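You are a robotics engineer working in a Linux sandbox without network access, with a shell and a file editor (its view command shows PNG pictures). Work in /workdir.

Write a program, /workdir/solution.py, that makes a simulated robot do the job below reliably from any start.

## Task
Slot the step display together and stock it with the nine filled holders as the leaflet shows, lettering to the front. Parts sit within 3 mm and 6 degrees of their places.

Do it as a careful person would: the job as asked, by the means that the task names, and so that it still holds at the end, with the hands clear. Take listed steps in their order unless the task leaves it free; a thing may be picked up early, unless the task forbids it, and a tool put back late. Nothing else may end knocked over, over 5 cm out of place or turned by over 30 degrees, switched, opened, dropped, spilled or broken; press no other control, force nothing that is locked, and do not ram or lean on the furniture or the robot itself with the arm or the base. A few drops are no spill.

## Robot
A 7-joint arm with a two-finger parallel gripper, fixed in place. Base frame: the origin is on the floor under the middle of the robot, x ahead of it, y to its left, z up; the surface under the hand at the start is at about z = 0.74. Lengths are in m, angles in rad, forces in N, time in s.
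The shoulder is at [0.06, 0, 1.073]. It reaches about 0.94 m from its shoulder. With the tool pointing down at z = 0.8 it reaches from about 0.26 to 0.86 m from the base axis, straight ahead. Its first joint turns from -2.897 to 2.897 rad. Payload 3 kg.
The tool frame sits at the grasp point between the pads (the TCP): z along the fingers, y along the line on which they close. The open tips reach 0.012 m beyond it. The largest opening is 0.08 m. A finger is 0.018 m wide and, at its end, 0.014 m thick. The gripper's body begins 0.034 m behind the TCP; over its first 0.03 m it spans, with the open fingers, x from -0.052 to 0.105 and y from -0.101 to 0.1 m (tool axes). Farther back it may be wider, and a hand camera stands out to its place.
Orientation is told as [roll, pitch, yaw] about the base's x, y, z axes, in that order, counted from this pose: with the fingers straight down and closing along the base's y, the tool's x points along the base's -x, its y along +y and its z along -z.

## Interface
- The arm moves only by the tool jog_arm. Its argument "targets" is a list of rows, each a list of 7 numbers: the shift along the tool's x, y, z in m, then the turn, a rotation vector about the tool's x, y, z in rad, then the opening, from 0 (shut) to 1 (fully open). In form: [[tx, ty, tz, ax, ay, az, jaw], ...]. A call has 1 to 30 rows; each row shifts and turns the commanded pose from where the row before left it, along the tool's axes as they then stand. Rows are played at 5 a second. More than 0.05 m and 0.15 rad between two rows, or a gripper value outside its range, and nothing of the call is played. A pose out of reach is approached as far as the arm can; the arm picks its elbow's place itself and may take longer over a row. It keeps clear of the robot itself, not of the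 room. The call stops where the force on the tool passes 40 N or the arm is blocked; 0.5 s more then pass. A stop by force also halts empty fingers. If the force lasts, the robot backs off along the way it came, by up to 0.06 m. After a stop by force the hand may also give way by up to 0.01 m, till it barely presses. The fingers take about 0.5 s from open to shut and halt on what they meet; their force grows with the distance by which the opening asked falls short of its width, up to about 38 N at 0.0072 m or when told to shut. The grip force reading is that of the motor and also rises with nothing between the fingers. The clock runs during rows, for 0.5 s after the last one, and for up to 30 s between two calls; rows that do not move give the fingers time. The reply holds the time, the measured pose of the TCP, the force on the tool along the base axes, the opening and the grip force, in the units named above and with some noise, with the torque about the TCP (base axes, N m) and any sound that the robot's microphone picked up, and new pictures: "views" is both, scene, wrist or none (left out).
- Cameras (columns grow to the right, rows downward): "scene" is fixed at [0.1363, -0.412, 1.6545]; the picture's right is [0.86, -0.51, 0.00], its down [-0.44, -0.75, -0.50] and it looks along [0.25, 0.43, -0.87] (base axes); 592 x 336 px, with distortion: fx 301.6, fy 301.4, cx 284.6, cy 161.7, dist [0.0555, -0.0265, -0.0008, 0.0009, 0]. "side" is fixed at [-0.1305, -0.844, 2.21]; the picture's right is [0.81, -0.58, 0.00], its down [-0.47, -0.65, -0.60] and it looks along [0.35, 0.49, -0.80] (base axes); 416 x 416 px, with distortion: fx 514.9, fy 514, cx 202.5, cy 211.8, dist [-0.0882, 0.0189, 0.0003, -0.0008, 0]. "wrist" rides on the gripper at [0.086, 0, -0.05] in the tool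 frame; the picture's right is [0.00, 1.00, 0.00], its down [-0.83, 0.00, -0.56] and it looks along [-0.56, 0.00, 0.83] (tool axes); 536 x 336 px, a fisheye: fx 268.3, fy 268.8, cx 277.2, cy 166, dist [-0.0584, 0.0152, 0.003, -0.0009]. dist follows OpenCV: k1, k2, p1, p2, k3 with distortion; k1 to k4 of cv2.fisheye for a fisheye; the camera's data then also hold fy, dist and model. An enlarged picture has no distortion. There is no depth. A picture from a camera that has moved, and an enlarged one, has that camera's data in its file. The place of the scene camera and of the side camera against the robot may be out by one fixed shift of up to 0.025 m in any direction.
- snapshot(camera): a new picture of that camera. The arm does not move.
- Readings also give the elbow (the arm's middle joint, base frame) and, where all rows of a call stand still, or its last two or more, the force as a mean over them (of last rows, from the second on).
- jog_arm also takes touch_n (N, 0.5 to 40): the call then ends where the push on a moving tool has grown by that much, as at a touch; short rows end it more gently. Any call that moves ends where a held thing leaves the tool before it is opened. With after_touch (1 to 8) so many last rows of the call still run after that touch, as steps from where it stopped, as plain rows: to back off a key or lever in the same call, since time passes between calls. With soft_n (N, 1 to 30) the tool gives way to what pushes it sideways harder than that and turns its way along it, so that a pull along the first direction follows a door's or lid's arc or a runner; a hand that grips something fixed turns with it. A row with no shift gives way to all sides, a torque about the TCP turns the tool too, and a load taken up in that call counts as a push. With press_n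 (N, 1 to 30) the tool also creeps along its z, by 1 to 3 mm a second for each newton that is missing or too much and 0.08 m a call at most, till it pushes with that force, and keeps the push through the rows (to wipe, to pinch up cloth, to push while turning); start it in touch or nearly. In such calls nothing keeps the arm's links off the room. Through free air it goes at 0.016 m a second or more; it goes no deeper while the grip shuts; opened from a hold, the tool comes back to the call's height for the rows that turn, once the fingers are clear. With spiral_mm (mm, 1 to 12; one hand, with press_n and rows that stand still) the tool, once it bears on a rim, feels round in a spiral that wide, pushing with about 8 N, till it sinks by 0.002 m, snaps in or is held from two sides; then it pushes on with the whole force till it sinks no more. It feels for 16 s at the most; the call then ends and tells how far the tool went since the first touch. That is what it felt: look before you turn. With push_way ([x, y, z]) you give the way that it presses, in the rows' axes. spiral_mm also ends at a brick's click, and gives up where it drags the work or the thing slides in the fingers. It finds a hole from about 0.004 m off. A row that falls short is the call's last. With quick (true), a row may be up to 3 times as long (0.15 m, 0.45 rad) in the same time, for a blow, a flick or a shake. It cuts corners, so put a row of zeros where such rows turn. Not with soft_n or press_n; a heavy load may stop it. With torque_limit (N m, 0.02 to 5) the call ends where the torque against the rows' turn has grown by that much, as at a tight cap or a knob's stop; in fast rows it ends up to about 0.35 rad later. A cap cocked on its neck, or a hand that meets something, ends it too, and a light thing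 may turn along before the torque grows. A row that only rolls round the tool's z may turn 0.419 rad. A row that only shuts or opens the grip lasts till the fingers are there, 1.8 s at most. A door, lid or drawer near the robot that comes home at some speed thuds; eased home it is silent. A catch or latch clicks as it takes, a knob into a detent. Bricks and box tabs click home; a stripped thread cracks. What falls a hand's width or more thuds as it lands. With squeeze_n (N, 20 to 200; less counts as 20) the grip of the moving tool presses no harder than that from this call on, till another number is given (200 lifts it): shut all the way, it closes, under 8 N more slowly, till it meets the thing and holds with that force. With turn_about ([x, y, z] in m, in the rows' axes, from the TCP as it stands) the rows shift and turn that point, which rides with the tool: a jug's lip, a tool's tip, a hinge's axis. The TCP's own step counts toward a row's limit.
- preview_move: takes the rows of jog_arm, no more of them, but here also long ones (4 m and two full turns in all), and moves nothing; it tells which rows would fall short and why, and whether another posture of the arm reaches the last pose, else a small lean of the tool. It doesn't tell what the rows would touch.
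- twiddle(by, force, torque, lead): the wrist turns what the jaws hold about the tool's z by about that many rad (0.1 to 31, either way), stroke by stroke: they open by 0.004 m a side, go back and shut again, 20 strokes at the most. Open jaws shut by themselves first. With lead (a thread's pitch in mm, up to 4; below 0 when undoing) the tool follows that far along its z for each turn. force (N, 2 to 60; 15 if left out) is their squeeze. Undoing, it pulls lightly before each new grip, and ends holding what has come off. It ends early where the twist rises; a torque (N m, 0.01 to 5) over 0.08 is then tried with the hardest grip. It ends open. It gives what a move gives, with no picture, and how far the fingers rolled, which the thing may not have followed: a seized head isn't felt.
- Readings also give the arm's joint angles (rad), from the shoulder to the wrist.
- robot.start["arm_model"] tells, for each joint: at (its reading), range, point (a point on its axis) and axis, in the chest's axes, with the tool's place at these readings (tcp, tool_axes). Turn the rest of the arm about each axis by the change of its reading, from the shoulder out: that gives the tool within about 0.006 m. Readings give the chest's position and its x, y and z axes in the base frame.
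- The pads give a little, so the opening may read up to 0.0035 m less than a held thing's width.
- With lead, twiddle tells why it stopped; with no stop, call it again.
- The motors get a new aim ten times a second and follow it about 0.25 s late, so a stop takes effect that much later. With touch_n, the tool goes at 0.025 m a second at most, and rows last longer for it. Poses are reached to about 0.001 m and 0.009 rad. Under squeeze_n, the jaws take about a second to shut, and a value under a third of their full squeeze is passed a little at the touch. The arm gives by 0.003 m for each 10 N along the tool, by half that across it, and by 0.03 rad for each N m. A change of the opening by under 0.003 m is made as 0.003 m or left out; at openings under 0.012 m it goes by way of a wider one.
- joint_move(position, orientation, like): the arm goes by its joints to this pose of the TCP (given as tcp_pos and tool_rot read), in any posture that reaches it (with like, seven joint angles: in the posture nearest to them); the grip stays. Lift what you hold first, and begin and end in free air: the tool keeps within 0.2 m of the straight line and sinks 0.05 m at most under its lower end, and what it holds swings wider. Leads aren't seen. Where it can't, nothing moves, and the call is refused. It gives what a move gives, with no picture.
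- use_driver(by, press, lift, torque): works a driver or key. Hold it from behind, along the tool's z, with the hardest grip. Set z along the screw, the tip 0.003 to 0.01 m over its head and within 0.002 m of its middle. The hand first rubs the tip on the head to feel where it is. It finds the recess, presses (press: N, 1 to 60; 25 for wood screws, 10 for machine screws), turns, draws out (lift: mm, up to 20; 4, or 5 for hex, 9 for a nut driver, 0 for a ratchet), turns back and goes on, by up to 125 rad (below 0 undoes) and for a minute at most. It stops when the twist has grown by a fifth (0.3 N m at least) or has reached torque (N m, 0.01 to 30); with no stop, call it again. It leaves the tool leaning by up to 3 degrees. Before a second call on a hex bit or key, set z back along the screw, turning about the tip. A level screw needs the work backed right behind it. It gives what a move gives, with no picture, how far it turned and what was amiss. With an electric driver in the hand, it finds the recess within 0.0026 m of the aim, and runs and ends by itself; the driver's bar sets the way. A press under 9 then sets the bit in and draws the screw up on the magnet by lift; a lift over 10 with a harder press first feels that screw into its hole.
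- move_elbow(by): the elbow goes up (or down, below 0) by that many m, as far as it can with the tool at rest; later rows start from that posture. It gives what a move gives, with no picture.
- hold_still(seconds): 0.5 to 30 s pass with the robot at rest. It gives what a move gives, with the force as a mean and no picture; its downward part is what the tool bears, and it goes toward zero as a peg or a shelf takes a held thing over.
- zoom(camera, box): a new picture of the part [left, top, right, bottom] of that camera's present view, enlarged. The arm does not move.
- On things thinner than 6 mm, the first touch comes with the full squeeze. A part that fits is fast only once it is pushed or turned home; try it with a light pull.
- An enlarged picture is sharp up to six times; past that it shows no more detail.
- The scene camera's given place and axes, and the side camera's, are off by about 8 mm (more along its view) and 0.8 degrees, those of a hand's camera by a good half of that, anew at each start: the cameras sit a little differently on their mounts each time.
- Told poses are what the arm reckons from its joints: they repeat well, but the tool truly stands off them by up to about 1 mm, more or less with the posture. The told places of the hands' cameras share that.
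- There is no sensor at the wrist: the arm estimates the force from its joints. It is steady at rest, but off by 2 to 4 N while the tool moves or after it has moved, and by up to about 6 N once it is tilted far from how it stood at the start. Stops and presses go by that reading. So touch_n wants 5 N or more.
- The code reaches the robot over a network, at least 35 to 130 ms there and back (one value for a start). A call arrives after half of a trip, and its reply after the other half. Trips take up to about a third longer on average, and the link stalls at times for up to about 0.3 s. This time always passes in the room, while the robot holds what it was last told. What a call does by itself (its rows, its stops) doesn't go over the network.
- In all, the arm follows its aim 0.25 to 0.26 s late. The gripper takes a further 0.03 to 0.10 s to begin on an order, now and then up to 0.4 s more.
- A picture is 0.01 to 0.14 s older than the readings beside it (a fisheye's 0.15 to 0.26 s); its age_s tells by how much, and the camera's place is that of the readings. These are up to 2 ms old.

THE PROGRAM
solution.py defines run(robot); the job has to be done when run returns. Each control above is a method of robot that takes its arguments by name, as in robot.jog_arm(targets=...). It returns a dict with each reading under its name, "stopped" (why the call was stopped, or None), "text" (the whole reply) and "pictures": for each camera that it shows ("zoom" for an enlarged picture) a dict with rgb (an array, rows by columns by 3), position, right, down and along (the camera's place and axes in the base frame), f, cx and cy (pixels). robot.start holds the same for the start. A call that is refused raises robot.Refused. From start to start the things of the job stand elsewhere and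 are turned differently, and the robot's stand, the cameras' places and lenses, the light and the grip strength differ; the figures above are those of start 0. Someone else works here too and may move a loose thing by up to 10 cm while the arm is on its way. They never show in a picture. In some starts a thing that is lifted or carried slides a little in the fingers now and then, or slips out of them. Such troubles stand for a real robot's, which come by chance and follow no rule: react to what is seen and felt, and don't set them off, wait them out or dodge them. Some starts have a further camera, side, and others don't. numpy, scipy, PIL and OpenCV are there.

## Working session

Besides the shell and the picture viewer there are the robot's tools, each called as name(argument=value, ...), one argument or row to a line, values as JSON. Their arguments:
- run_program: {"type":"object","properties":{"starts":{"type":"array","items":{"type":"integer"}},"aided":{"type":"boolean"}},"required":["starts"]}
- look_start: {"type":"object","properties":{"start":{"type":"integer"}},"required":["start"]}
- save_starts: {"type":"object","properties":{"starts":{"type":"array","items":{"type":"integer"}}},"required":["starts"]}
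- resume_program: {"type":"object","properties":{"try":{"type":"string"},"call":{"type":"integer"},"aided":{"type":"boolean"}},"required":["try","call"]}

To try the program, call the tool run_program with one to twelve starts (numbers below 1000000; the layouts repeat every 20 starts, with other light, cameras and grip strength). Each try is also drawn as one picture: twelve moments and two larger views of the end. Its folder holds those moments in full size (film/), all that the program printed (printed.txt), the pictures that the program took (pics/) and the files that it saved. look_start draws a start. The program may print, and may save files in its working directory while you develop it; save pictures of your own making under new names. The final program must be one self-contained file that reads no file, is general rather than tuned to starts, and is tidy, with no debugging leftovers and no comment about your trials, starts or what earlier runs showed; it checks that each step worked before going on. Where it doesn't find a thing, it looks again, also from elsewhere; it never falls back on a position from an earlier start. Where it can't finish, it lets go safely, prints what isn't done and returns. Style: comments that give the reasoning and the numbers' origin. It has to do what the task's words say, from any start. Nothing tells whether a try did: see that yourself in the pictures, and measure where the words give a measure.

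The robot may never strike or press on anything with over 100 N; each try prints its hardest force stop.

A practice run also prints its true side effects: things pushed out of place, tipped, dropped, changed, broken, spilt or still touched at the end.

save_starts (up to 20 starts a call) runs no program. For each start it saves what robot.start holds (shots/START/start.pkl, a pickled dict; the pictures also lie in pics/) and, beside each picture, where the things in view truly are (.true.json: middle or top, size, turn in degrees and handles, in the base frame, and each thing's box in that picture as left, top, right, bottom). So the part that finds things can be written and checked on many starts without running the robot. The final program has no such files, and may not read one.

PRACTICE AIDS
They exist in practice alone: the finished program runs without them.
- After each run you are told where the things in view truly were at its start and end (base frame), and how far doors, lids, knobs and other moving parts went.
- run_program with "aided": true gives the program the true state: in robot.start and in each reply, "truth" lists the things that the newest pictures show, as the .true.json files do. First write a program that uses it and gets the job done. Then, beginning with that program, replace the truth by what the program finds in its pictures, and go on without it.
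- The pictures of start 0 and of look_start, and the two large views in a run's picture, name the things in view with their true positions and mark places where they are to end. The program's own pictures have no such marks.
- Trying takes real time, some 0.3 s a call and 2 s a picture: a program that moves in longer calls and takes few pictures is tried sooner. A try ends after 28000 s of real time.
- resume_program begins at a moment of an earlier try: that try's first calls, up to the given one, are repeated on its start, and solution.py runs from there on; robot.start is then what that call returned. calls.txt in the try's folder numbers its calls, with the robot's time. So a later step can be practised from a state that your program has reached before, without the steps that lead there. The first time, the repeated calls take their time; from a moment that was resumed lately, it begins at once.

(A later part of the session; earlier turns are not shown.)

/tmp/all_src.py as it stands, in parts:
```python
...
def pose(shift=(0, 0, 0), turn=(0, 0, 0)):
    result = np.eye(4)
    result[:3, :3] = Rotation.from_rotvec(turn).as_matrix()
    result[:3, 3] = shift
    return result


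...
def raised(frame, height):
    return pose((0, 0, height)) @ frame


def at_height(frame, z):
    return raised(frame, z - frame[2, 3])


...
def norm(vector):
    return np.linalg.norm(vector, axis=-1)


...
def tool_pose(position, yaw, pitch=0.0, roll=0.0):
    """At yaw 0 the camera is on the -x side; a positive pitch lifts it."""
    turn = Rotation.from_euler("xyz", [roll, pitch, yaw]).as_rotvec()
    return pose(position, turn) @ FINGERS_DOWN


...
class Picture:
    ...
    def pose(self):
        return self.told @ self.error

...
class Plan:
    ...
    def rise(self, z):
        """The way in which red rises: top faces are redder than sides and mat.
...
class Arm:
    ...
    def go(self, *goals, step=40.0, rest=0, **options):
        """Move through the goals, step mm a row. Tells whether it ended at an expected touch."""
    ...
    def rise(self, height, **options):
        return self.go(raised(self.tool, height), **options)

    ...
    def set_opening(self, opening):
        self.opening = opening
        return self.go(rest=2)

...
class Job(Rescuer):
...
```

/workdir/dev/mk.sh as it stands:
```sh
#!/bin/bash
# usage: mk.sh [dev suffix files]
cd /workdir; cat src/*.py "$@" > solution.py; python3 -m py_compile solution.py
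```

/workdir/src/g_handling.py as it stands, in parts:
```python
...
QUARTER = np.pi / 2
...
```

```bash
cd /workdir && cat src/c_camera.py src/d_vision.py src/dd_fallen.py
```

```text
# ---------------------------------------------------------------- pictures


class Picture:
    """A picture with its lens. error is the camera's true pose in its told one."""

    cast = 0.0      # what light and camera add to every tint

    def __init__(self, shot, error, tool=None, gap=0.0):
        self.rgb = np.ascontiguousarray(shot["rgb"])
        self.told = np.eye(4)
        axes = np.array([shot["right"], shot["down"], shot["along"]]).T
        self.told[:3, :3] = Rotation.from_matrix(axes).as_matrix()
        self.told[:3, 3] = 1000 * np.array(shot["position"])
        self.focal = np.array([shot["f"], shot.get("fy", shot["f"])])
        self.middle = np.array([shot["cx"], shot["cy"]])
        self.model, self.dist = shot.get("model"), shot.get("dist")
        self.error, self.tool, self.gap = error, tool, gap

    @property
    def pose(self):
        return self.told @ self.error

    @property
    def edge_noise(self):
        """The slope (levels per px) that grain alone rarely reaches."""
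        green = self.rgb[::4, :, 1].astype(float)
        return 1.0 + 0.9 * np.minimum(abs(green[:, 2:] - green[:, :-2]), 6).mean()

    def project(self, points, camera=None):
        local = transform(inverse(self.pose if camera is None else camera), points)
        flat = local[..., :2] / np.maximum(local[..., 2:], 1.0)
        if self.model == "fisheye":
            radius = np.maximum(norm(flat), 1e-9)[..., None]
            angle = np.arctan(radius)
            flat = flat / radius * angle * np.polyval([*self.dist[::-1], 1], angle ** 2)
        elif self.model:
            # The polynomial only holds inside the field of view.
            square = np.minimum(norm(flat) ** 2, 1.5)[..., None]
            flat = flat * (1 + self.dist[0] * square + self.dist[1] * square ** 2)
        return flat * self.focal + self.middle

    def contains(self, pixels, margin=3):
        size = np.array(self.rgb.shape[1::-1])
        return ((pixels >= margin) & (pixels <= size - 1 - margin)).all(axis=-1)

    def colours(self, pixels):
        """Interpolated colours at a table (rows x columns x 2) of pixels."""
        return cv2.remap(self.rgb.astype(np.float32), pixels.astype(np.float32), None,
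                         cv2.INTER_LINEAR, borderMode=cv2.BORDER_REPLICATE)


# ------------------------------------------------------------------ vision


def hidden(eye, points, frame, boxes):
    """Which points one of the boxes, given in that frame, hides from the eye."""
    back = inverse(frame)
    eye = transform(back, eye)
    rays = transform(back, points) - eye
    rays = np.where(abs(rays) < 1e-9, 1e-9, rays)[:, None]
    first, second = (boxes[:, 0] + 0.01 - eye) / rays, (boxes[:, 1] - 0.01 - eye) / rays
    enter, leave = np.minimum(first, second).max(axis=2), np.maximum(first, second).min(axis=2)
    return ((enter < leave) & (enter < 1) & (leave > 0)).any(axis=1)


def visible(picture, points, part, others):
    """Which points of a part show. What hides them is taken a little larger."""
    seen = picture.contains(picture.project(points))
    solids = [(other.pose, other.shape.boxes + [[-0.6], [0.6]]) for other in others if other is not part]
    for frame, boxes in [(part.pose, part.shape.boxes), (picture.tool, hand_boxes(picture.gap)), *solids]:
        seen[seen] = ~hidden(picture.pose[:3, 3], points[seen], frame, boxes)
    return seen


def visible_edges(picture, part, others):
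    """A part's edge points in view, their normals in the picture, and px per mm."""
    points = transform(part.pose, part.shape.points)
    # An edge seen only along a grazed face blurs into the one before it.
    to_eye = transform(inverse(part.pose), picture.pose[:3, 3]) - part.shape.points
    grazed = (to_eye * part.shape.outward).max(axis=1) < 0.07 * norm(to_eye) ** 2 / picture.focal[0]
    seen = visible(picture, points, part, others) & ~(grazed & part.shape.outward.any(axis=1))
    ahead = transform(part.pose, part.shape.points + 0.5 * part.shape.tangents)
    points, along = points[seen], picture.project(ahead[seen]) - picture.project(points[seen])
    scale = picture.focal[0] / transform(inverse(picture.pose), points)[:, 2]
    side_on = norm(along) > 0.12 * scale
    normals = along[:, ::-1] * (-1, 1) / np.maximum(norm(along), 1e-9)[:, None]
    return points[side_on], normals[side_on], scale[side_on]


def slopes(image):
    return [cv2.Sobel(image, cv2.CV_32F, *order, scale=1 / 8) for order in ((1, 0), (0, 1))]


def edge_field(picture, cell):
    """Edge directions as doubled angles, of length 1 where clear, cell px to a cell."""
    image = cv2.GaussianBlur(picture.rgb.astype(np.float32), None, max(0.35 * cell, 0.8))
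    dx, dy = slopes(np.log(image + 25))
    strength = (dx ** 2 + dy ** 2).sum(axis=2, keepdims=True)
    field = np.dstack([(dx ** 2 - dy ** 2).sum(axis=2), 2 * (dx * dy).sum(axis=2)])
    field /= strength + 12 * np.median(strength) + 1e-7
    return cv2.GaussianBlur(field, None, 0.4 * cell)


def likely_poses(part, pictures, others, pivot, span, count=3):
    """The best poses on a grid of shifts and turns (up to span) about the pivot."""
    radius = norm(part.corners - pivot[:3, 3]).max() * 0.7
    reach = np.array(span) * ([1] * 3 + [radius] * 3)
    # About 5000 poses, but no finer than the refinement's own reach.
    step = max((np.prod(2 * reach[reach > 0]) / 5000) ** (1 / (reach > 0).sum()), 0.8)
    axes = [np.linspace(-end, end, 2 * int(np.ceil(mm / step)) + 1) for end, mm in zip(span, reach)]
    grid = np.stack(np.meshgrid(*axes, indexing="ij"), axis=-1)
    steps = grid.reshape(-1, 6)
    turns = Rotation.from_rotvec(steps[:, 3:]).as_matrix().transpose(0, 2, 1)
    score = np.zeros(len(steps))
    for picture in pictures:
        points, normals, scale = visible_edges(picture, part, others)
        if len(points) < 8:
            continue
        thin = len(points) // 200 + 1
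        moved = transform(inverse(pivot), points[::thin]) @ turns + steps[:, None, :3]
        pixels = picture.project(moved, inverse(pivot) @ picture.pose).astype(np.float32)
        field = cv2.remap(edge_field(picture, step * np.median(scale)), pixels, None, cv2.INTER_LINEAR)
        nx, ny = normals[::thin].T
        score += thin * (field[..., 0] @ (nx ** 2 - ny ** 2) + field[..., 1] @ (2 * nx * ny))
    table = score.reshape(grid.shape[:-1]).squeeze()
    peaks = np.flatnonzero((table == maximum_filter(table, 3)) & (table > 0))
    return [nudged(pivot, steps[index]) @ inverse(pivot) @ part.pose
            for index in peaks[np.argsort(-score[peaks])[:count]]]


def edge_crossings(picture, pixels, normals, reach):
    """Where edges cross the normals (px, to a fraction), and their strength over noise."""
    offsets = np.arange(-np.ceil(reach) - 3, np.ceil(reach) + 3.1, 0.5)
    line = pixels[:, None] + offsets[:, None] * normals[:, None]
    along = normals[:, None, ::-1] * (-1, 1)
    profile = np.mean([picture.colours(line + shift * along) for shift in (-2, -1, 0, 1, 2)], axis=0)
    # In gamma-coded levels, blur makes bright things look wider than they are.
    slope = 2 * norm(gaussian_filter1d(profile ** 1.5, 1.5, axis=1, order=1))
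    gain = 1.5 * np.sqrt(gaussian_filter1d(profile.mean(axis=2), 1.5, axis=1)[:, 1:-1] + 1)
    before, here, after = slope[:, :-2], slope[:, 1:-1], slope[:, 2:]
    peak = (here > before) & (here >= after)
    fraction = 0.25 * (before - after) / np.minimum(before - 2 * here + after, -1e-6)
    return offsets[1:-1] + fraction * peak, peak * here / gain / picture.edge_noise


def refine(part, pictures, others, pivot, expected, spread):
    """Fit a part's pose to the edges in the pictures.

    spread tells how far it may well be from the expected pose, along and
    about the pivot's axes. Each model point is drawn to the edges near it,
    within a window that narrows; support is the share that ends on one.
    """
    probes = [pose(shift) for shift in 0.05 * np.eye(3)]
    probes += [pose(turn=turn) for turn in 0.0005 * np.eye(3)]
    sizes = np.repeat([0.05, 0.0005], 3)
    prior = np.diag(1 / np.square(spread))
    for windows in ((1.0, 0.7, 0.5, 0.4), (0.4, 0.3, 0.2, 0.2, 0.2)):
        so_far = difference(pivot, part.pose @ inverse(expected) @ pivot)
        views = []
        for picture in pictures:
            points, normals, scale = visible_edges(picture, part, others)
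            if len(points) < 4:
                continue
            pixels = picture.project(points)
            moves = [picture.project(transform(pivot @ probe @ inverse(pivot), points)) - pixels
                     for probe in probes]
            jacobian = (np.array(moves) * normals).sum(axis=2).T / sizes
            reach = min(3 * windows[0] * scale.max(), 40)
            views.append((jacobian, scale, *edge_crossings(picture, pixels, normals, reach)))
        step, part.support = np.zeros(6), 0.0
        if not views:
            return part
        for window in windows:
            matrix, vector, shares = prior.copy(), -prior @ so_far, []
            for jacobian, scale, offsets, strength in views:
                width = np.hypot(window * scale, 0.55)
                near = np.exp(-0.5 * ((offsets - (jacobian @ step)[:, None]) / width[:, None]) ** 2)
                pull = near * strength ** 2 + 1e-12
                target = (pull * offsets).sum(axis=1) / pull.sum(axis=1)
                shares.append((near * strength ** 4 / (1 + strength ** 4)).max(axis=1))
                # Neighbouring points share their errors, so each counts for little.
                weight = shares[-1] / (2 * width) ** 2
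                matrix += jacobian.T * weight @ jacobian
                vector += jacobian.T * weight @ target
            step = np.linalg.solve(matrix, vector)
        part.pose = nudged(pivot, step) @ inverse(pivot) @ part.pose
        shares = np.concatenate(shares)
        part.support = shares.sum() / (len(shares) + 10)
    return part


def best(fits):
    return max(fits, key=lambda fit: fit.support)


def locate(part, pictures, others, span, spread, pivot=None):
    """A copy of the part where the pictures show it, near where it is thought to be."""
    pivot = pose(part.middle, (0, 0, heading(part.pose))) if pivot is None else pivot
    others = [other for other in others if other is not part]
    fits = [refine(Part(part.shape, start), pictures, others, pivot, part.pose, spread)
            for start in [part.pose, *likely_poses(part, pictures, others, pivot, span)]]
    return max(fits, key=lambda fit: fit.support + 0.03 * (fit is fits[0]))


class Plan:
    """Views from above of a rectangle on the table, made from several pictures."""

    def __init__(self, pictures, frame, size, cell):
        self.pictures, self.frame, self.cell = pictures, at_height(frame, 0), cell
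        self.x, self.y = (np.arange(-side / 2, side / 2, cell) for side in size)
        self.rises = {}

    def layers(self, z):
        """Each picture laid on the plane at height z, and where it covers that."""
        grid = np.stack(np.meshgrid(self.x, self.y, [z]), axis=-1)[:, :, 0]
        points = transform(self.frame, grid)
        for picture in self.pictures:
            pixels = picture.project(points)
            yield picture.colours(pixels), picture.contains(pixels)

    def rise(self, z):
        """The way in which red rises: top faces are redder than sides and mat.

        Edges that do lie at this height fall together in all pictures.
        """
        if z not in self.rises:
            total, views = 0.0, 0.5
            for colours, covered in self.layers(z):
                red = cv2.GaussianBlur(np.log(colours[..., 0] + 20), None, 0.6)
                slope = np.array(slopes(red))
                total = total + covered * slope / np.sqrt((slope ** 2).sum(axis=0) + 0.06 ** 2)
                views = views + covered
            self.rises[z] = np.pad(total / views, ((0, 0), (90, 90), (90, 90))).astype(np.float32)
        return self.rises[z]

    def matches(self, shape, resting):
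        """Poses where the shape's top edges fit, lying as in resting; best first."""
        points, outward = transform(resting, shape.points), shape.outward @ resting[:3, :3].T
        clear = ~hidden(np.array([0, 0, 1e6]), points + (0, 0, 0.1) - 0.1 * outward * (1, 1, 0),
                        resting, shape.boxes)
        top = np.flatnonzero((outward[:, 2] > 0.5) & clear)
        top = top[::len(top) // 120 + 1]
        period = np.pi if shape.symmetric and resting[2, 2] ** 2 > 0.5 else 2 * np.pi
        rows, columns, found = len(self.y), len(self.x), []
        for yaw in np.arange(0, period, 1.3 * self.cell / norm(points[top, :2]).max()):
            turn, score = pose(turn=(0, 0, yaw)), np.zeros((rows, columns), np.float32)
            for (x, y, z), out in zip(transform(turn, points[top]), transform(turn, outward[top])):
                row, column = 90 + round(y / self.cell), 90 + round(x / self.cell)
                window = self.rise(round(z))[:, row:row + rows, column:column + columns]
                for axis in range(2):
                    cv2.scaleAdd(window[axis], -out[axis] / len(top), score, score)
            peaks = np.argwhere((score == cv2.dilate(score, np.ones((7, 7)))) & (score > 0.15))
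            found += [Part(shape, self.frame @ pose((self.x[c], self.y[r], 0)) @ turn @ resting, score[r, c])
                      for r, c in peaks[np.argsort(-score[tuple(peaks.T)])[:40]]]
        return sorted(found, key=lambda match: -match.support)


def distinct(matches, distance):
    """Those matches that differ by more than the distance from all before them."""
    earlier = []
    for match in matches:
        corners = match.corners
        if all(norm(corners - other).max() > distance for other in earlier):
            earlier.append(corners)
            yield match


def overlapping(first, second, margin=-1.0):
    """Whether two parts' footprints come within the margin of each other."""
    (middle, sides, angle), other = (cv2.minAreaRect(part.corners[:, :2].astype(np.float32))
                                     for part in (first, second))
    grown = (middle, tuple(side + 2 * margin for side in sides), angle)
    return cv2.rotatedRectangleIntersection(grown, other)[0] != cv2.INTERSECT_NONE


def tints(part, patches, pictures, others):
    """Log red/green and blue/green on flat boxes of a part, wherever they are in view."""
    spots = np.vstack([list(itertools.product(*(np.unique(np.linspace(*ends, 7)[1:-1]) for ends in patch.T)))
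                       for patch in patches])
    points = transform(part.pose, spots)
    colours = [picture.colours(picture.project(points)[None])[0][visible(picture, points, part, others)]
               for picture in pictures]
    logs = np.log(np.vstack(colours) + 8)
    return logs[:, [0, 2]] - logs[:, [1]] - pictures[0].cast


# Tints of the base, the card and its three prints, averaged over lights and cameras.
BROWN, WHITE = np.array([0.28, -0.28]), np.array([0.0, -0.04])
INKS = {"yellow": np.array([0.08, -0.47]), "blue": np.array([-0.14, 0.09]), "pink": np.array([0.21, -0.01])}


def read_holder(holder, pictures, others):
    """A holder's colour, and how well (-1 to 1) a printed front and a white back fit."""
    inks = np.array(list(INKS.values())) - WHITE
    top, front, back = ((tints(holder, patches, pictures, others) - WHITE) @ inks.T / norm(inks)
                        for patches in (HOLDER_PRINTS[:1], HOLDER_PRINTS[1:], HOLDER_BACK))
    ink = (np.maximum(np.vstack([top, front]), 0) ** 2).sum(axis=0).argmax()
    front, back = (np.clip(tint / norm(inks), 0, 1) * 2 - 1 for tint in (front, back))
    return list(INKS)[ink], (front[:, ink].sum() - back.max(axis=1).sum()) / (len(front) + len(back) + 10)


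def standing(shape, floor):
    return pose((0, 0, floor - shape.corners[:, 2].min()))


def calibrate(base, pictures, error):
    """Find the hand camera's true mount and the base's pose from views all round it.

    The base is fitted in each view alone; then one mount and one level base
    are sought that put its corners where those fits saw them. Only views
    with the base off to one side tell the camera's roll from the base's turn.
    """
    fits = [locate(base, [picture], [], (16, 16, 14, 0, 0, 0.03), (20, 20, 20, 0.03, 0.03, 0.05))
            for picture in pictures]
    fits = [locate(fit, [picture], [], (3, 3, 6, 0, 0, 0), (20, 20, 20, 0.03, 0.03, 0.05))
            for fit, picture in zip(fits, pictures)]
    top = BASE.corners[BASE.corners[:, 2] == 0]
    seen = [(picture, picture.project(transform(fit.pose, top)))
            for fit, picture in zip(fits, pictures) if fit.support > 0.45]
    if len(seen) < 8:
        return False

    def misses(values):
        corners = transform(base.pose @ pose(values[6:9], (0, 0, values[9])), top)
        return np.vstack([(picture.project(corners, nudged(picture.told, values[:6])) - pixels)[picture.contains(pixels)]
                          for picture, pixels in seen]).ravel()

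    found = least_squares(misses, np.zeros(10), loss="soft_l1", f_scale=0.5, x_scale="jac")
    error[:] = nudged(np.eye(4), found.x[:6])
    base.pose = base.pose @ pose(found.x[6:9], (0, 0, found.x[9]))
    note("calib", [f.support for f in fits], found.x[:6] * [1, 1, 1, 1e3, 1e3, 1e3], np.median(abs(found.fun)), abs(found.fun).max())  #D
    return np.median(abs(found.fun)) < 0.6


def find_mat(pictures):
    """The teal cutting mat (x away from the robot); the support tells how well its size fits.

    Colour casts differ, so several limits are tried for what counts as teal.
    """
    plan = Plan(pictures, np.eye(4), (2200, 2200), 8.0)
    tint, fits = -1.0, [Part(MAT, np.eye(4))]
    for colours, covered in plan.layers(MAT_Z):
        red, green, blue = np.moveaxis(np.log(colours + 4), -1, 0)
        tint = np.maximum(tint, np.where(covered & (blue < green + 0.3), np.minimum(green, blue + 0.05) - red, -1))
    for limit in (0.24, 0.18, 0.12, 0.06):
        teal = cv2.morphologyEx((tint > limit).astype(np.uint8), cv2.MORPH_OPEN, np.ones((2, 2)))
        # The parts on it cut the mat into strips.
        count, labels = cv2.connectedComponents(cv2.dilate(teal, np.ones((15, 15))))
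        areas = np.bincount(labels[teal > 0], minlength=count)
        if areas.max() * plan.cell ** 2 > 0.08 * np.prod(MAT_SIZE):
            rows, columns = np.nonzero((labels == areas.argmax()) & (teal > 0))
            middle, sides, degrees = cv2.minAreaRect(np.c_[plan.x[columns], plan.y[rows]].astype(np.float32))
            yaw = np.radians(degrees + 90 * (sides[0] > sides[1]))
            yaw += np.pi * (np.cos(yaw - np.arctan2(middle[1], middle[0])) < 0)
            misfit = abs(np.log(np.divide(sorted(sides), MAT_SIZE))).sum()
            fits.append(Part(MAT, pose((*middle, MAT_Z), (0, 0, yaw)), np.exp(-misfit)))
    note("mat", [fit.support for fit in fits])  #D
    return best(fits)


# ------------------------------------------------------------ fallen parts

FACES = Rotation.create_group("O")      # the 24 ways in which a box can lie


def clues(picture, parts, mat):
    """What the known parts, the base first, don't explain in an enlarged picture.

    The first two layers are the edge field. The third is 1 where something
    covers mat or base, 0 on known parts and -1 everywhere else.
    """
    inner = corners_of(box(*(around(0, side - 20) for side in MAT_SIZE), (0, 0)))
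    solids = [(transform(part.pose, corners_of(block + [[-0.5], [0.5]])), 3 - (part.shape is BASE))
              for part in parts for block in part.shape.boxes]
    grounds = np.zeros(picture.rgb.shape[:2], np.uint8)
    for corners, ground in [(transform(mat, inner), 1), *solids]:
        cv2.fillConvexPoly(grounds, cv2.convexHull(np.clip(picture.project(corners), -3e4, 3e4).astype(np.int32)), ground)
    logs = np.log(cv2.medianBlur(picture.rgb, 5).astype(np.float32) + 8)
    tint, covered = logs[..., [0, 2]] - logs[..., [1]], np.zeros(grounds.shape, np.float32)
    for area in filter(np.any, (grounds == 1, grounds == 2)):
        covered[area] = np.clip(norm(tint[area] - np.median(tint[area], axis=0)) / 0.06 - 2, -1, 1)
    fresh = (cv2.dilate(covered, np.ones((5, 5))) > -0.5).astype(np.uint8)
    for part in parts:
        points, normals, scale = visible_edges(picture, part, parts)
        pixels, along = picture.project(points), 2 * scale[:, None] * normals[:, ::-1] * (-1, 1)
        cv2.polylines(fresh, np.stack([pixels - along, pixels + along], axis=1).round().astype(np.int32), False, 0, 3)
    covered[grounds == 0] = -1
    return np.dstack([edge_field(picture, 1.0) * fresh[..., None], covered])


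def find_fallen(lost, hints, pictures, parts, mat, near, radius):
    """The likeliest fits, any way up, of a lost part that lies within the radius of a point.

    Random poses that rest on the known parts climb towards the clues, which
    are blurred less from round to round. The best few are fitted in full,
    and so are the hinted poses.
    """
    random = np.random.default_rng(0)
    shape, middle = lost.shape, lost.shape.middle
    chosen = random.permutation(np.flatnonzero(shape.outward.any(axis=1)))[:90]
    points, tangents, outward = shape.points[chosen] - middle, shape.tangents[chosen], shape.outward[chosen]
    bulk = random.uniform(shape.corners[0], shape.corners[-1], (200, 3))
    bulk = bulk[inside(bulk, shape.boxes)]
    # mm that the part's ends move for a radian about each of its axes.
    levers = np.sqrt((shape.corners[0] - middle) ** 2 @ (1 - np.eye(3)))
    layers = [clues(picture, parts, mat) for picture in pictures]

    def scores(turns, places, blur, count):
        lowest = (turns.as_matrix()[:, 2] @ points.T).min(axis=1) + places[:, 2]
        total = 0.1 * np.minimum(lowest - mat[2, 3] + blur, 0)      # nothing sinks into the mat
        for picture, layer in zip(pictures, layers):
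            sigma = blur * picture.focal[0] / norm(near - picture.pose[:3, 3])
            # Blur spreads a line; gain and widening keep its peak.
            edges = sigma * cv2.GaussianBlur(layer[..., :2], None, sigma)
            edges /= np.maximum(norm(edges), 1)[..., None]
            covered = cv2.GaussianBlur(maximum_filter(layer[..., 2], 2 * int(0.7 * sigma) + 1), None, sigma)
            for rows in np.array_split(np.arange(len(places)), len(places) // 2000 + 1):
                axes = (turns[rows].inv().as_matrix() @ picture.pose[:3, :3]).astype(np.float32)
                origin = transform(inverse(picture.pose), places[rows, None]).astype(np.float32)

                def pixels(local):
                    seen = local.astype(np.float32) @ axes + origin
                    flat = seen[..., :2] / np.maximum(seen[..., 2:], 1)
                    return (flat * picture.focal + picture.middle).astype(np.float32)

                at = pixels(points[:count])
                dx, dy = np.moveaxis(pixels(points[:count] + tangents[:count]) - at, -1, 0)
                field = cv2.remap(edges.astype(np.float32), at, None, cv2.INTER_LINEAR)
                agreement = (field[..., 0] * (dy ** 2 - dx ** 2) - field[..., 1] * 2 * dx * dy) / (dx ** 2 + dy ** 2 + 0.01)
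                facing = (origin @ axes.transpose(0, 2, 1) * outward[:count] < 0).any(axis=2)
                cover = cv2.remap(covered, pixels(bulk[:24] - middle), None, cv2.INTER_LINEAR)
                total[rows] += (agreement * facing).mean(axis=1) + 0.3 * cover.mean(axis=1)
        return total / len(pictures)

    count = 120000
    leans = random.normal(0, 0.45, (count, 3)) * (1, 1, 0) * random.uniform(0, 1, (count, 1)) ** 2
    # Half of the poses are square to how the part was last seen, and half are close by.
    yaws = (heading(lost.pose) + random.normal(0, random.choice([0.08, 3], (count, 1)))) * (0, 0, 1)
    turns = Rotation.from_rotvec(yaws) * Rotation.from_rotvec(leans) * FACES[random.integers(24, size=count)]
    places = near + random.normal(0, radius, (count, 3)) * random.choice([0.15, 0.5], (count, 1))
    relief = Relief(parts, mat[2, 3])
    places[:, 2] -= relief.gaps(0.95 * points[:40] @ turns.inv().as_matrix() + places[:, None]).min(axis=1)
    score = scores(turns, places, 8.0, 40)
    for blur, keep in ((8, 1500), (6, 1000), (5, 700), (4, 500), (3, 300), (2.5, 200), (2, 150), (1.5, 100), (1, 100), (1, 100)):
        parents = np.repeat(np.argsort(-score)[:keep], 40)
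        steps = random.normal(0, blur, (len(parents), 6)) * random.choice([0, 0, 1, 1, 2.5], (len(parents), 6))
        steps[::40] = 0
        places = places[parents] + turns[parents].apply(steps[:, :3])
        turns = turns[parents] * Rotation.from_rotvec(steps[:, 3:] / levers)
        score = scores(turns, places, blur, 50 if blur > 3 else 90)
        fittest = score.reshape(keep, 40).argmax(axis=1) + 40 * np.arange(keep)
        turns, places, score = turns[fittest], places[fittest], score[fittest]

    def fit(start):
        part = locate(Part(shape, start), pictures, parts, (3, 3, 3, 0, 0, 0), (5, 5, 5, *(5 / levers)),
                      start @ pose(middle))
        # The table's edge looks much like a rail, but it lies lower than the mat's 6.
        solid = transform(part.pose, np.vstack([shape.outline, bulk]))
        part.support -= 0.03 * max(mat[2, 3] - 7 - solid[:, 2].min(), 0)
        part.support -= 2 * sum(inside(transform(inverse(other.pose), solid), other.shape.boxes, -1).mean()
                                for other in parts if other.shape is not LEAFLET)
        return part

    rough = (Part(shape, pose(places[index], turns[index].as_rotvec()) @ pose(-middle), score[index])
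             for index in np.argsort(-score))
    rough = list(itertools.islice(distinct(rough, 8), 10))
    fits = [*map(fit, hints), *(fit(part.pose) for part in rough)]
    note("  fallen", [p.support for p in rough], [p.support for p in fits])  #D
    found = best(fits)
    # A thin part's fit easily takes one of its edges for the next.
    for step in random.normal(0, 1.5, (12, 6)) * (1, 1, 1, *(levers < 60)):
        found = best([found, fit(found.pose @ pose(middle + step[:3], step[3:] / levers) @ pose(-middle))])
    # The outline is much the same when the part's body is turned over.
    body = np.array([0, 0, HOLDER_BODY / 2]) if shape is HOLDER else middle
    return [found] + [fit(found.pose @ pose(body, np.pi * axis) @ pose(-body)) for axis in np.eye(3)]
```

```bash
cd /workdir && cat dev/rep.py dev/mock.py dev/ed.py dev/py; grep -h "MOVED" runs/024_*/log.txt | cut -c1-110 | head -50
```

```text
from data import *
SH={s.name:s for s in (BASE,RAIL,SHELF,PANEL,HOLDER,*RACKS.values(),LEAFLET)}
def shp(f):
    if not f.get('custom'): return SH[f['shape']]
    s=Shape.__new__(Shape); s.__dict__.update(f['custom']); return s
class Run:
    def __init__(s,d):
        d=glob.glob(f'/workdir/runs/{d}')[0]; s.P,s.F,s.T=pickle.load(open(d+'/log.pkl','rb'))[:3]
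    def pic(s,i): return mkpic(s.P[i])
    def fit(s,i):
        f=s.F[i]; return Part(shp(f),f['start']),[s.pic(k) for k in f['pics']],[Part(SH[n],p) for n,p in f['others']],f['span'],f['spread'],f['pivot']
    def show(s,*fs,sc=2,k=0):
        parts=[Part(shp(s.F[i]),s.F[i]['pose']) for i in fs]; _,pics,others,*_=s.fit(fs[0])
        others=[o for o in others if not any(o.shape is p.shape and norm(o.middle-p.middle)<10 for p in parts)]
        return draw(pics[k],parts,others,sc=sc)
    def raw(s,i): return (255*(s.pic(i).rgb[::-1,::-1]/255.)**.7).astype(np.uint8)
from rep import *
import time
class MArm:
    opening=gap=20; settled=True
    def __init__(s): s.tool=tool_pose((400,0,1000),0); s.log=[]
    def reaches(s,*g): return True
    def go(s,*g,**k): s.log.append(g); s.tool=g[-1] if g else s.tool
def mock(R,i):
    j=Job.__new__(Job); j.arm=MArm(); j.steps=leaflet_steps(); j.lost=[]; j.held=None; j.parts=[]
    seats={s.name:s for st in j.steps for s in st}
    for n,p,c,s in R.P[i]['parts']:
        q=Part(SH[n],p); q.colour=c; q.seat=seats.get(s); j.parts.append(q)
    j.base=j.parts[0]; j.mat=R.P[i]['mat']; j.retry=0
    if not any(p.shape is LEAFLET for p in j.parts): j.parts.insert(1,Part(LEAFLET,j.mat))
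    def pick(p,g,w,s=0): j.held,j.grip,j.width=p,inverse(g),w; j.arm.tool=p.pose@g; j.arm.gap=w
    j.pick=pick; j.arm.rise=j.arm.align=lambda *a,**k:None; j.arm.settle=j.arm.glance=lambda:None; j.arm.set_opening=lambda o:None; j.arm.reply={'force':0,'time_s':0}
    j.measure_grip=lambda p:True; j.load_picture=lambda *a:None; j.insert=j.travel=lambda seat:None
    return j
def edit(p,*pairs):
    p='/workdir/src/'+p; s=open(p).read()
    for a,b in pairs:
        assert s.count(a)==1,(p,a,s.count(a))
        s=s.replace(a,b)
    open(p,'w').write(s)
def span(p,first,last,new):
    p='/workdir/src/'+p; s=open(p).read(); i=s.index(first); j=s.index(last,i+1) if last else len(s)
    open(p,'w').write(s[:i]+new+s[j:])
#!/bin/bash
cd /workdir/dev; PYTHONPATH=$PYTHONPATH:/workdir/dev python3 "$@"
c609 p130 f580   grip 0.88 [-0.18 0.04 6.05 2.89 7.83 -1.86] 0.60 MOVED
c480 p100 f411   grip 0.73 [0.16 0.08 4.12 3.81 -3.08 -2.17] 0.60 MOVED
c309 p64 f244   grip 0.80 [0.06 0.09 9.25 3.81 9.92 -7.06] 0.50 MOVED
c570 p127 f518   grip 0.84 [-0.29 0.10 3.71 0.63 0.52 -0.61] 0.80 MOVED
c455 p100 f375   grip 0.81 [-0.13 0.03 2.13 0.33 4.19 -4.80] 0.70 MOVED
```

```bash
cd /workdir && for f in runs/0*/log.txt; do awk -v f=$(dirname $f | sed 's/runs\///') '/== /{last=$0} /SETBACK.*(left the tool|left the fingers)/{ if (last !~ /RESCUE|DROP/) {print f, substr(last,index(last,"==")+3,24), "|", substr(prev,index(prev,"f")+5,40); want=1} } /SEARCH/{ if(want==1){want=2} else if (want==2) {print "      ", substr($0,index($0,"SEARCH"),90); want=0}} {if ($0 !~ /jog_arm/) prev=$0}' $f; done | cut -c1-130 | head -70
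```

```text
017_start4204 pink holder (front right | !! {'heard': 'thud'}
017_start5309 back shelf 294.30 | !! SETBACK stopped in row 1: the force o
017_start5309 back shelf 356.20 |   grip 0.79 [-0.03 -0.21 -0.32 0.39 0.08
017_start7514 front shelf 522.60 |   grip 0.77 [0.25 -0.24 0.26 -0.83 0.43 
017_start7514 front shelf 566.60 | !! {'heard': 'thud'}
017_start7514 front shelf 627.90 |   grip 0.81 [-0.31 -0.13 0.23 -1.42 1.34
022_start15 back shelf 468.20 |   carry 40 147.58
       SEARCH shelf plain 0.76 [-126.47 113.42 3.72] [-0.00 0.05 1.00] [295.82 508.67 759.54]
022_start15 back shelf 599.60 |   carry 37 147.66
       SEARCH shelf plain 0.50 [-21.29 7.99 28.53] [0.91 0.00 -0.42] [444.73 506.74 784.34]
024_start21101 pink holder (front right |   carry 32 183.02
       SEARCH holder pink 0.76 [13.82 -283.02 46.13] [-0.00 -0.00 1.00] [605.35 394.21 802.50]
024_start21202 blue holder (middle cent |   grip 0.88 [0.42 -0.75 -0.15 -2.47 -0.4
       SEARCH holder blue 0.80 [-159.59 -261.28 45.82] [-0.00 0.00 1.00] [467.36 146.43 802.70]
024_start21505 pink holder (front right |   carry 29 183.02
       SEARCH holder pink 0.81 [14.41 -323.69 45.82] [-0.00 -0.00 1.00] [705.64 296.20 802.62]
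025_start38 middle rail 532.80 |   carry 16 119.09
       SEARCH rail plain 0.89 [-159.48 -6.47 8.68] [0.01 0.00 1.00] [322.97 361.13 765.77]
025_start43 front shelf 332.80 |   carry 30 77.54
       SEARCH shelf plain 0.84 [-69.38 240.67 5.76] [-0.20 0.00 0.98] [524.22 274.92 762.75]
025_start43 back shelf 751.40 |   carry 47 133.31
       SEARCH shelf plain 0.80 [-178.31 205.40 -1.56] [0.00 0.06 1.00] [415.28 239.69 755.42]
025_start43 pink holder (front centr |   carry 26 183.05
025_start43 pink holder (front centr |    unsettled [-0.02 -0.14 0.20 0.44 0.02
       SEARCH holder yellow 0.89 [-118.81 142.13 4.69] [1.00 0.00 0.00] [474.75 176.39 761.68]
```

```bash
cd /workdir && cat dev/log.py && cat > dev/exp4.py <<'EOF'
def _run(robot):
    job = Job(robot); arm = job.arm
    def rails():
        t = robot.snapshot(camera='scene')['truth']
        return [x for x in t if 'rail' in x['name'] or 'board' in x['name']]
    r = rails(); print(r[0])
    c = [1000*np.array(x['centre']) for x in r]
    g = [i for i,x in enumerate(r) if 'board' in x['name']][0]
    far = max(range(3), key=lambda i: norm(c[i]-c[g]))
    ax = (c[far]-c[g])*(1,1,0); ax/=norm(ax); ay=np.cross((0,0,1),ax); yaw=np.arctan2(ax[1],ax[0])
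    for i,mode in ((g,'fixed'),(3-g-far,'press')):
        tool = tool_pose(c[i]+(0,0,13+12)+ax*7, yaw+QUARTER)
        arm.go(at_height(tool,1000)); arm.set_opening(0); arm.go(raised(tool,10))
        print('touch', arm.rise(-16, step=2, touch_n=7), (arm.tool-tool)[2,3], arm.reply['force'])
        if mode=='fixed':
            arm.rise(-2.5, rest=2); print(arm.reply['force'], (arm.tool-tool)[2,3])
            arm.go(pose(ay*40)@arm.tool, step=5)
        else:
            arm.go(arm.tool, arm.tool, arm.tool, pose(ay*40)@arm.tool, step=5, press_n=8)
        print(mode, arm.reply['force'], (arm.tool-tool)[:3,3]@np.array([ax,ay,(0,0,1)]).T, arm.reply['text'][:300])
        arm.rise(40); arm.rise(150)
        print([ (x['name'], ((1000*np.array(x['centre'])-c[g])@np.array([ax,ay,(0,0,1)]).T).round(1)) for x in rails()])
EOF
dev/mk.sh dev/log.py dev/exp4.py
```

```text
# ---- dev logging
import pickle as _pk, time as _tm, traceback as _tb
U = np.array([1, 1, 1, 1e3, 1e3, 1e3]); _LOG = []; _PICS = []; _FITS = []; _N = [0]
def _f(x):
    if isinstance(x, (float, np.floating)): return '%.2f' % x
    if isinstance(x, (list, tuple, np.ndarray)): return '[' + ' '.join(_f(v) for v in x) + ']'
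    return str(x)
def note(*a):
    with open('log.txt', 'a') as f: f.write('c%d p%d f%d ' % (_N[0], len(_PICS) - 1, len(_FITS) - 1) + ' '.join(map(_f, a)) + '\n')
_pic = Arm.picture
def _picture(self, shot):
    p = _pic(self, shot); p.index = len(_PICS); d = dict(p.__dict__)
    d['parts'] = [(o.shape.name, o.pose.copy(), o.colour, o.seat.name if o.seat else None) for o in _JOB[0].parts] if _JOB else []; d['mat'] = _JOB[0].mat if _JOB else None
    d['joints'] = self.reply.get('joint angles'); d['rgb'] = cv2.imencode('.png', p.rgb)[1].tobytes(); _PICS.append(d); return p
Arm.picture = _picture
_loc = locate
def locate(part, pictures, others, span, spread, pivot=None):
    r = _loc(part, pictures, others, span, spread, pivot)
    _FITS.append(dict(shape=part.shape.name, custom=None if part.shape in (BASE, RAIL, SHELF, PANEL, HOLDER) else dict(part.shape.__dict__), start=part.pose.copy(), pics=[p.index for p in pictures], others=[(o.shape.name, o.pose.copy()) for o in others if o is not part],
                      span=span, spread=spread, pivot=pivot, pose=r.pose.copy(), support=r.support))
    return r
class _Robot:
    def __init__(s, r): s.r = r; s.start = r.start; s.Refused = r.Refused
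    def __getattr__(s, n):
        def call(**k):
            _N[0] += 1; t = _tm.time(); o = getattr(s.r, n)(**k); _T[n] = _T.get(n, 0) + _tm.time() - t
            extra = {e: str(o[e])[:110] for e in set(o) - set(s.start) if not any(w in e for w in ('mean force', 'taken', 'joints allow', 'times; it', 'stopped in', 'stops so far', 'every row', 'would fall'))}
            if extra: note('!!', extra)
            if o.get('sound') or (o.get('stopped') and 'as much as was asked' not in str(o['stopped'])): note('!!', n, str(o.get('stopped'))[:130])
            if o.get('truth'): _TRUTH.append((len(_PICS), o['truth']))
            return o
        return call
_JOB = []; _ji = Job.__init__
def _init(self, robot): _ji(self, robot); _JOB.append(self)
Job.__init__ = _init
_TRUTH = []; _T = {}; _KEYS = set()
_run = run
def run(robot):
    t = _tm.time()
    try: _run(_Robot(robot))
    except Exception: note(_tb.format_exc()); print(_tb.format_exc()[-600:])
    note('real time', _tm.time() - t, _T)
    _pk.dump((_PICS, _FITS, _TRUTH), open('log.pkl', 'wb'))
```

run_program(
  starts=[0],
  aided=true,
)

```text
start 0: the program ran to its end; ended at 8 s after 6 calls; force stops 0; side effects: none; picture: runs/027_start0/film.png
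truly, at the start (base frame, m): stepped side panel middle [0.577, 0.296, 0.797], turned -180.0 degrees; stepped side panel middle [0.622, 0.296, 0.797], turned -180.0 degrees; name board middle [0.342, 0.034, 0.759], turned -90.0 degrees; pocket shelf middle [0.35, 0.302, 0.758], turned -90.0 degrees; filled gift holder middle [0.477, -0.228, 0.804], turned -92.0 degrees; filled gift holder middle [0.377, -0.146, 0.804], turned -85.0 degrees; filled gift holder middle [0.577, -0.31, 0.804], turned -78.0 degrees; notched rail middle [0.378, 0.034, 0.759], turned -90.0 degrees; pocket shelf middle [0.43, 0.302, 0.758], turned -90.0 degrees; filled gift holder middle [0.377, -0.31, 0.804], turned -96.0 degrees; filled gift holder middle [0.574, -0.163, 0.804], turned 3.0 degrees; filled gift holder middle [0.37, -0.235, 0.804], turned 178.0 degrees; notched rail middle [0.414, 0.034, 0.759], turned -90.0 degrees; pocket shelf middle [0.51, 0.302, 0.758], turned -90.0 degrees; filled gift holder middle [0.477, -0.31, 0.804], turned -100.0 degrees; filled gift holder middle [0.577, -0.228, 0.804], turned -93.0 degrees
truly, at the end (base frame, m): stepped side panel middle [0.577, 0.296, 0.797], turned -180.0 degrees; stepped side panel middle [0.622, 0.296, 0.797], turned -180.0 degrees; name board middle [0.342, 0.034, 0.759], turned -90.0 degrees; pocket shelf middle [0.35, 0.302, 0.758], turned -90.0 degrees; filled gift holder middle [0.477, -0.228, 0.804], turned -92.0 degrees; filled gift holder middle [0.377, -0.146, 0.804], turned -85.0 degrees; filled gift holder middle [0.577, -0.31, 0.804], turned -78.0 degrees; notched rail middle [0.378, 0.034, 0.759], turned -90.0 degrees; pocket shelf middle [0.43, 0.302, 0.758], turned -90.0 degrees; filled gift holder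 middle [0.377, -0.31, 0.804], turned -96.0 degrees; filled gift holder middle [0.574, -0.163, 0.804], turned 3.0 degrees; filled gift holder middle [0.37, -0.235, 0.804], turned 178.0 degrees; notched rail middle [0.414, 0.034, 0.759], turned -90.0 degrees; pocket shelf middle [0.51, 0.302, 0.758], turned -90.0 degrees; filled gift holder middle [0.477, -0.31, 0.804], turned -100.0 degrees; filled gift holder middle [0.577, -0.228, 0.804], turned -93.0 degrees
{'name': 'name board', 'centre': [0.342, 0.034, 0.759], 'size': [0.208, 0.004, 0.026], 'yaw': -90.0, 'tilt': 0, 'foot_top_z': [0.746, 0.772]}
Traceback (most recent call last):
  File "solution.py", line 2033, in run
    try: _run(_Robot(robot))
         ~~~~^^^^^^^^^^^^^^^
  File "solution.py", line 2049, in _run
    arm.go(at_height(tool,1000)); arm.set_opening(0); arm.go(raised(tool,10))
                                                      ~~~~~~^^^^^^^^^^^^^^^^^
  File "solution.py", line 914, in go
    raise Setback(stop.split(";")[0] if stop else "a pose is out of reach")
<run_path>.Setback: a pose is out of reach
```

```bash
cd /workdir && cut -c1-400 runs/027_start0/calls.txt; cut -c1-300 runs/027_start0/log.txt | head
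```

```text
1 1.1 s hold_still
2 1.1 s snapshot
3 1.2 s snapshot
4 4.6 s jog_arm
5 6.0 s jog_arm
6 8.0 s jog_arm
c6 p0 f-1 !! {'out of reach, approached as far as the arm can': 'row 6 (row 6: joint 4 at its end (1 is at the shoulder); short by 0.017 m and 0.0 rad)'}
c6 p0 f-1 Traceback (most recent call last):
  File "solution.py", line 2033, in run
    try: _run(_Robot(robot))
         ~~~~^^^^^^^^^^^^^^^
  File "solution.py", line 2049, in _run
    arm.go(at_height(tool,1000)); arm.set_opening(0); arm.go(raised(tool,10))
                                                      ~~~~~~^^^^^^^^^^^^^^^^^
  File "solution.py", line 914, in go
    raise Setback(stop.split(";")[0] if stop else "a pose is out of reach")
```

run_program(
  starts=[2],
  aided=true,
)

```text
start 2: the program ran to its end; ended at 14 s after 9 calls; force stops 1, the hardest at 40 N; side effects: none; picture: runs/028_start2/film.png
truly, at the start (base frame, m): stepped side panel middle [0.234, 0.653, 0.797], turned -135.0 degrees; stepped side panel middle [0.266, 0.684, 0.797], turned -135.0 degrees; name board middle [0.253, 0.301, 0.759], turned -45.0 degrees; pocket shelf middle [0.069, 0.496, 0.758], turned -45.0 degrees; filled gift holder middle [0.534, 0.212, 0.804], turned -47.0 degrees; filled gift holder middle [0.405, 0.199, 0.804], turned -40.0 degrees; filled gift holder middle [0.663, 0.224, 0.804], turned -33.0 degrees; notched rail middle [0.279, 0.327, 0.759], turned -45.0 degrees; pocket shelf middle [0.126, 0.553, 0.758], turned -45.0 degrees; filled gift holder middle [0.521, 0.083, 0.804], turned -51.0 degrees; filled gift holder middle [0.547, 0.34, 0.804], turned -44.0 degrees; filled gift holder middle [0.463, 0.141, 0.804], turned -37.0 degrees; notched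 rail middle [0.304, 0.352, 0.759], turned -45.0 degrees; pocket shelf middle [0.182, 0.61, 0.758], turned -45.0 degrees; filled gift holder middle [0.582, 0.156, 0.804], turned -112.0 degrees; filled gift holder middle [0.605, 0.307, 0.804], turned 135.0 degrees
truly, at the end (base frame, m): stepped side panel middle [0.234, 0.653, 0.797], turned -135.0 degrees; stepped side panel middle [0.266, 0.684, 0.797], turned -135.0 degrees; name board middle [0.25, 0.303, 0.759], turned -45.0 degrees; pocket shelf middle [0.069, 0.496, 0.758], turned -45.0 degrees; filled gift holder middle [0.534, 0.212, 0.804], turned -47.0 degrees; filled gift holder middle [0.405, 0.199, 0.804], turned -40.0 degrees; filled gift holder middle [0.663, 0.224, 0.804], turned -33.0 degrees; notched rail middle [0.279, 0.327, 0.759], turned -45.0 degrees; pocket shelf middle [0.126, 0.553, 0.758], turned -45.0 degrees; filled gift holder middle [0.521, 0.083, 0.804], turned -51.0 degrees; filled gift holder middle [0.547, 0.34, 0.804], turned -44.0 degrees; filled gift holder middle [0.463, 0.141, 0.804], turned -37.0 degrees; notched rail middle [0.304, 0.352, 0.759], turned -45.0 degrees; pocket shelf middle [0.182, 0.61, 0.758], turned -45.0 degrees; filled gift holder middle [0.582, 0.156, 0.804], turned -112.0 degrees; filled gift holder middle [0.605, 0.307, 0.804], turned 135.0 degrees
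{'name': 'name board', 'centre': [0.253, 0.301, 0.759], 'size': [0.208, 0.004, 0.026], 'yaw': -45.0, 'tilt': 0, 'foot_top_z': [0.746, 0.772]}
touch True -0.12439406776729811 [-1.3, 1.5, 1.4]
[-1.5, 2.1, 5.5] -0.3243940677672299
Traceback (most recent call last):
  File "solution.py", line 2033, in run
    try: _run(_Robot(robot))
         ~~~~^^^^^^^^^^^^^^^
  File "solution.py", line 2053, in _run
    arm.go(pose(ay*40)@arm.tool, step=5)
    ~~~~~~^^^^^^^^^^^^^^^^^^^^^^^^^^^^^^
  File "solution.py", line 914, in go
    raise Setback(stop.split(";")[0] if stop else "a pose is out of reach")
<run_path>.Setback: stopped in row 5: the force on the tool passed its limit at 40 N (the readings are from after the stop)
```

```bash
cd /workdir && cat > dev/exp4.py <<'EOF'
def _run(robot):
    job = Job(robot); arm = job.arm
    def rails():
        t = robot.snapshot(camera='scene')['truth']
        return [x for x in t if 'rail' in x['name'] or 'board' in x['name']]
    r = rails()
    c = [1000*np.array(x['centre']) for x in r]
    g = [i for i,x in enumerate(r) if 'board' in x['name']][0]
    far = max(range(3), key=lambda i: norm(c[i]-c[g]))
    ax = (c[far]-c[g])*(1,1,0); ax/=norm(ax); ay=np.cross((0,0,1),ax); yaw=np.arctan2(ax[1],ax[0]); A=np.array([ax,ay,(0,0,1)]).T
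    def show(): print([ (x['name'][:4], ((1000*np.array(x['centre'])-c[g])@A).round().tolist(), x['tilt']) for x in rails()])
    def drag(tool, n):
        arm.go(at_height(tool,950)); arm.set_opening(0); arm.go(raised(tool,10))
        print('touch', arm.rise(-13, step=2, touch_n=7), (arm.tool-tool)[2,3].round(1))
        try:
            for k in range(3):
                arm.go(arm.tool, arm.tool, pose(ay*14)@arm.tool, step=3, press_n=n)
                print(' ', n, (np.array(arm.reply['force'])@A).round(1), ((arm.tool-tool)[:3,3]@A).round(1))
        except Setback as e: print(e)
        arm.rise(40); arm.rise(150); show()
    drag(tool_pose(c[g]+(0,0,13+12)+ax*7, yaw+QUARTER), 4)
    tool = tool_pose(c[far]+(0,0,16), yaw+QUARTER)
    arm.go(at_height(tool,950)); arm.set_opening(14); arm.go(raised(tool,30),tool,step=10); arm.set_opening(0); arm.rise(20)
    t2 = pose(ax*20+(0,0,1))@tool_pose(tool[:3,3], yaw+QUARTER, 0, -0.45)
    arm.go(raised(t2,20), t2, step=5); arm.set_opening(12); arm.rise(30,step=8); arm.rise(150); show()
    x = [x for x in rails() if x['tilt']>20]
    if x:
        p = 1000*np.array(x[0]['centre']); p[2] = 1000*x[0]['foot_top_z'][1]+12
        drag(tool_pose(p, yaw+QUARTER), 4)
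        drag(tool_pose(p, yaw+QUARTER), 9)
EOF
dev/mk.sh dev/log.py dev/exp4.py
```

```text
(no output)
```

run_program(
  starts=[2],
  aided=true,
)

```text
start 2: the program ran to its end; ended at 60 s after 42 calls; force stops 1, the hardest at 40 N; side effects: none; picture: runs/029_start2/film.png
truly, at the start (base frame, m): stepped side panel middle [0.234, 0.653, 0.797], turned -135.0 degrees; stepped side panel middle [0.266, 0.684, 0.797], turned -135.0 degrees; name board middle [0.253, 0.301, 0.759], turned -45.0 degrees; pocket shelf middle [0.069, 0.496, 0.758], turned -45.0 degrees; filled gift holder middle [0.534, 0.212, 0.804], turned -47.0 degrees; filled gift holder middle [0.405, 0.199, 0.804], turned -40.0 degrees; filled gift holder middle [0.663, 0.224, 0.804], turned -33.0 degrees; notched rail middle [0.279, 0.327, 0.759], turned -45.0 degrees; pocket shelf middle [0.126, 0.553, 0.758], turned -45.0 degrees; filled gift holder middle [0.521, 0.083, 0.804], turned -51.0 degrees; filled gift holder middle [0.547, 0.34, 0.804], turned -44.0 degrees; filled gift holder middle [0.463, 0.141, 0.804], turned -37.0 degrees; notched rail middle [0.304, 0.352, 0.759], turned -45.0 degrees; pocket shelf middle [0.182, 0.61, 0.758], turned -45.0 degrees; filled gift holder middle [0.582, 0.156, 0.804], turned -112.0 degrees; filled gift holder middle [0.605, 0.307, 0.804], turned 135.0 degrees
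truly, at the end (base frame, m): stepped side panel middle [0.234, 0.653, 0.797], turned -135.0 degrees; stepped side panel middle [0.266, 0.685, 0.797], turned -135.0 degrees; name board middle [0.242, 0.313, 0.759], turned -45.0 degrees; pocket shelf middle [0.069, 0.496, 0.758], turned -45.0 degrees; filled gift holder middle [0.534, 0.212, 0.804], turned -47.0 degrees; filled gift holder middle [0.405, 0.199, 0.804], turned -40.0 degrees; filled gift holder middle [0.663, 0.224, 0.804], turned -33.0 degrees; notched rail middle [0.279, 0.327, 0.759], turned -45.0 degrees; pocket shelf middle [0.126, 0.553, 0.758], turned -45.0 degrees; filled gift holder middle [0.521, 0.083, 0.804], turned -51.0 degrees; filled gift holder middle [0.547, 0.34, 0.804], turned -44.0 degrees; filled gift holder middle [0.463, 0.141, 0.804], turned -37.0 degrees; notched rail middle [0.313, 0.375, 0.748], turned -45.0 degrees; pocket shelf middle [0.182, 0.61, 0.758], turned -45.0 degrees; filled gift holder middle [0.582, 0.156, 0.804], turned -112.0 degrees; filled gift holder middle [0.605, 0.307, 0.804], turned 135.0 degrees
touch True -0.2
  4 [-0.1 -2.5  4.6] [-0.7 15.  -0.2]
  4 [-0.6 -2.9  3.2] [-0.8 29.  -0.4]
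  4 [-0.4 -2.9  2.4] [-0.7 42.8 -0.4]
[('name', [0.0, 16.0, 0.0], 0), ('notc', [37.0, 0.0, 0.0], 0), ('notc', [72.0, -0.0, 0.0], 0)]
[('name', [1.0, 16.0, 0.0], 0), ('notc', [37.0, 0.0, 0.0], 0), ('notc', [91.0, 0.0, -7.0], 70)]
touch False -3.2
  4 [-1.6 -1.7  3.9] [ 0.1 13.6 -8. ]
  4 [-0.4 -4.   4. ] [-0.7 27.6 -8.3]
  4 [ -4.7 -19.2   6.7] [-1.2 35.4 -7.6]
[('name', [1.0, 16.0, 0.0], 0), ('notc', [37.0, 0.0, 0.0], 0), ('notc', [95.0, 7.0, -11.0], 90)]
touch False -3.4
stopped in row 7: the force on the tool passed its limit at 40 N (the readings are from after the stop)
[('name', [1.0, 16.0, 0.0], 0), ('notc', [37.0, 0.0, 0.0], 0), ('notc', [95.0, 10.0, -11.0], 90)]
```

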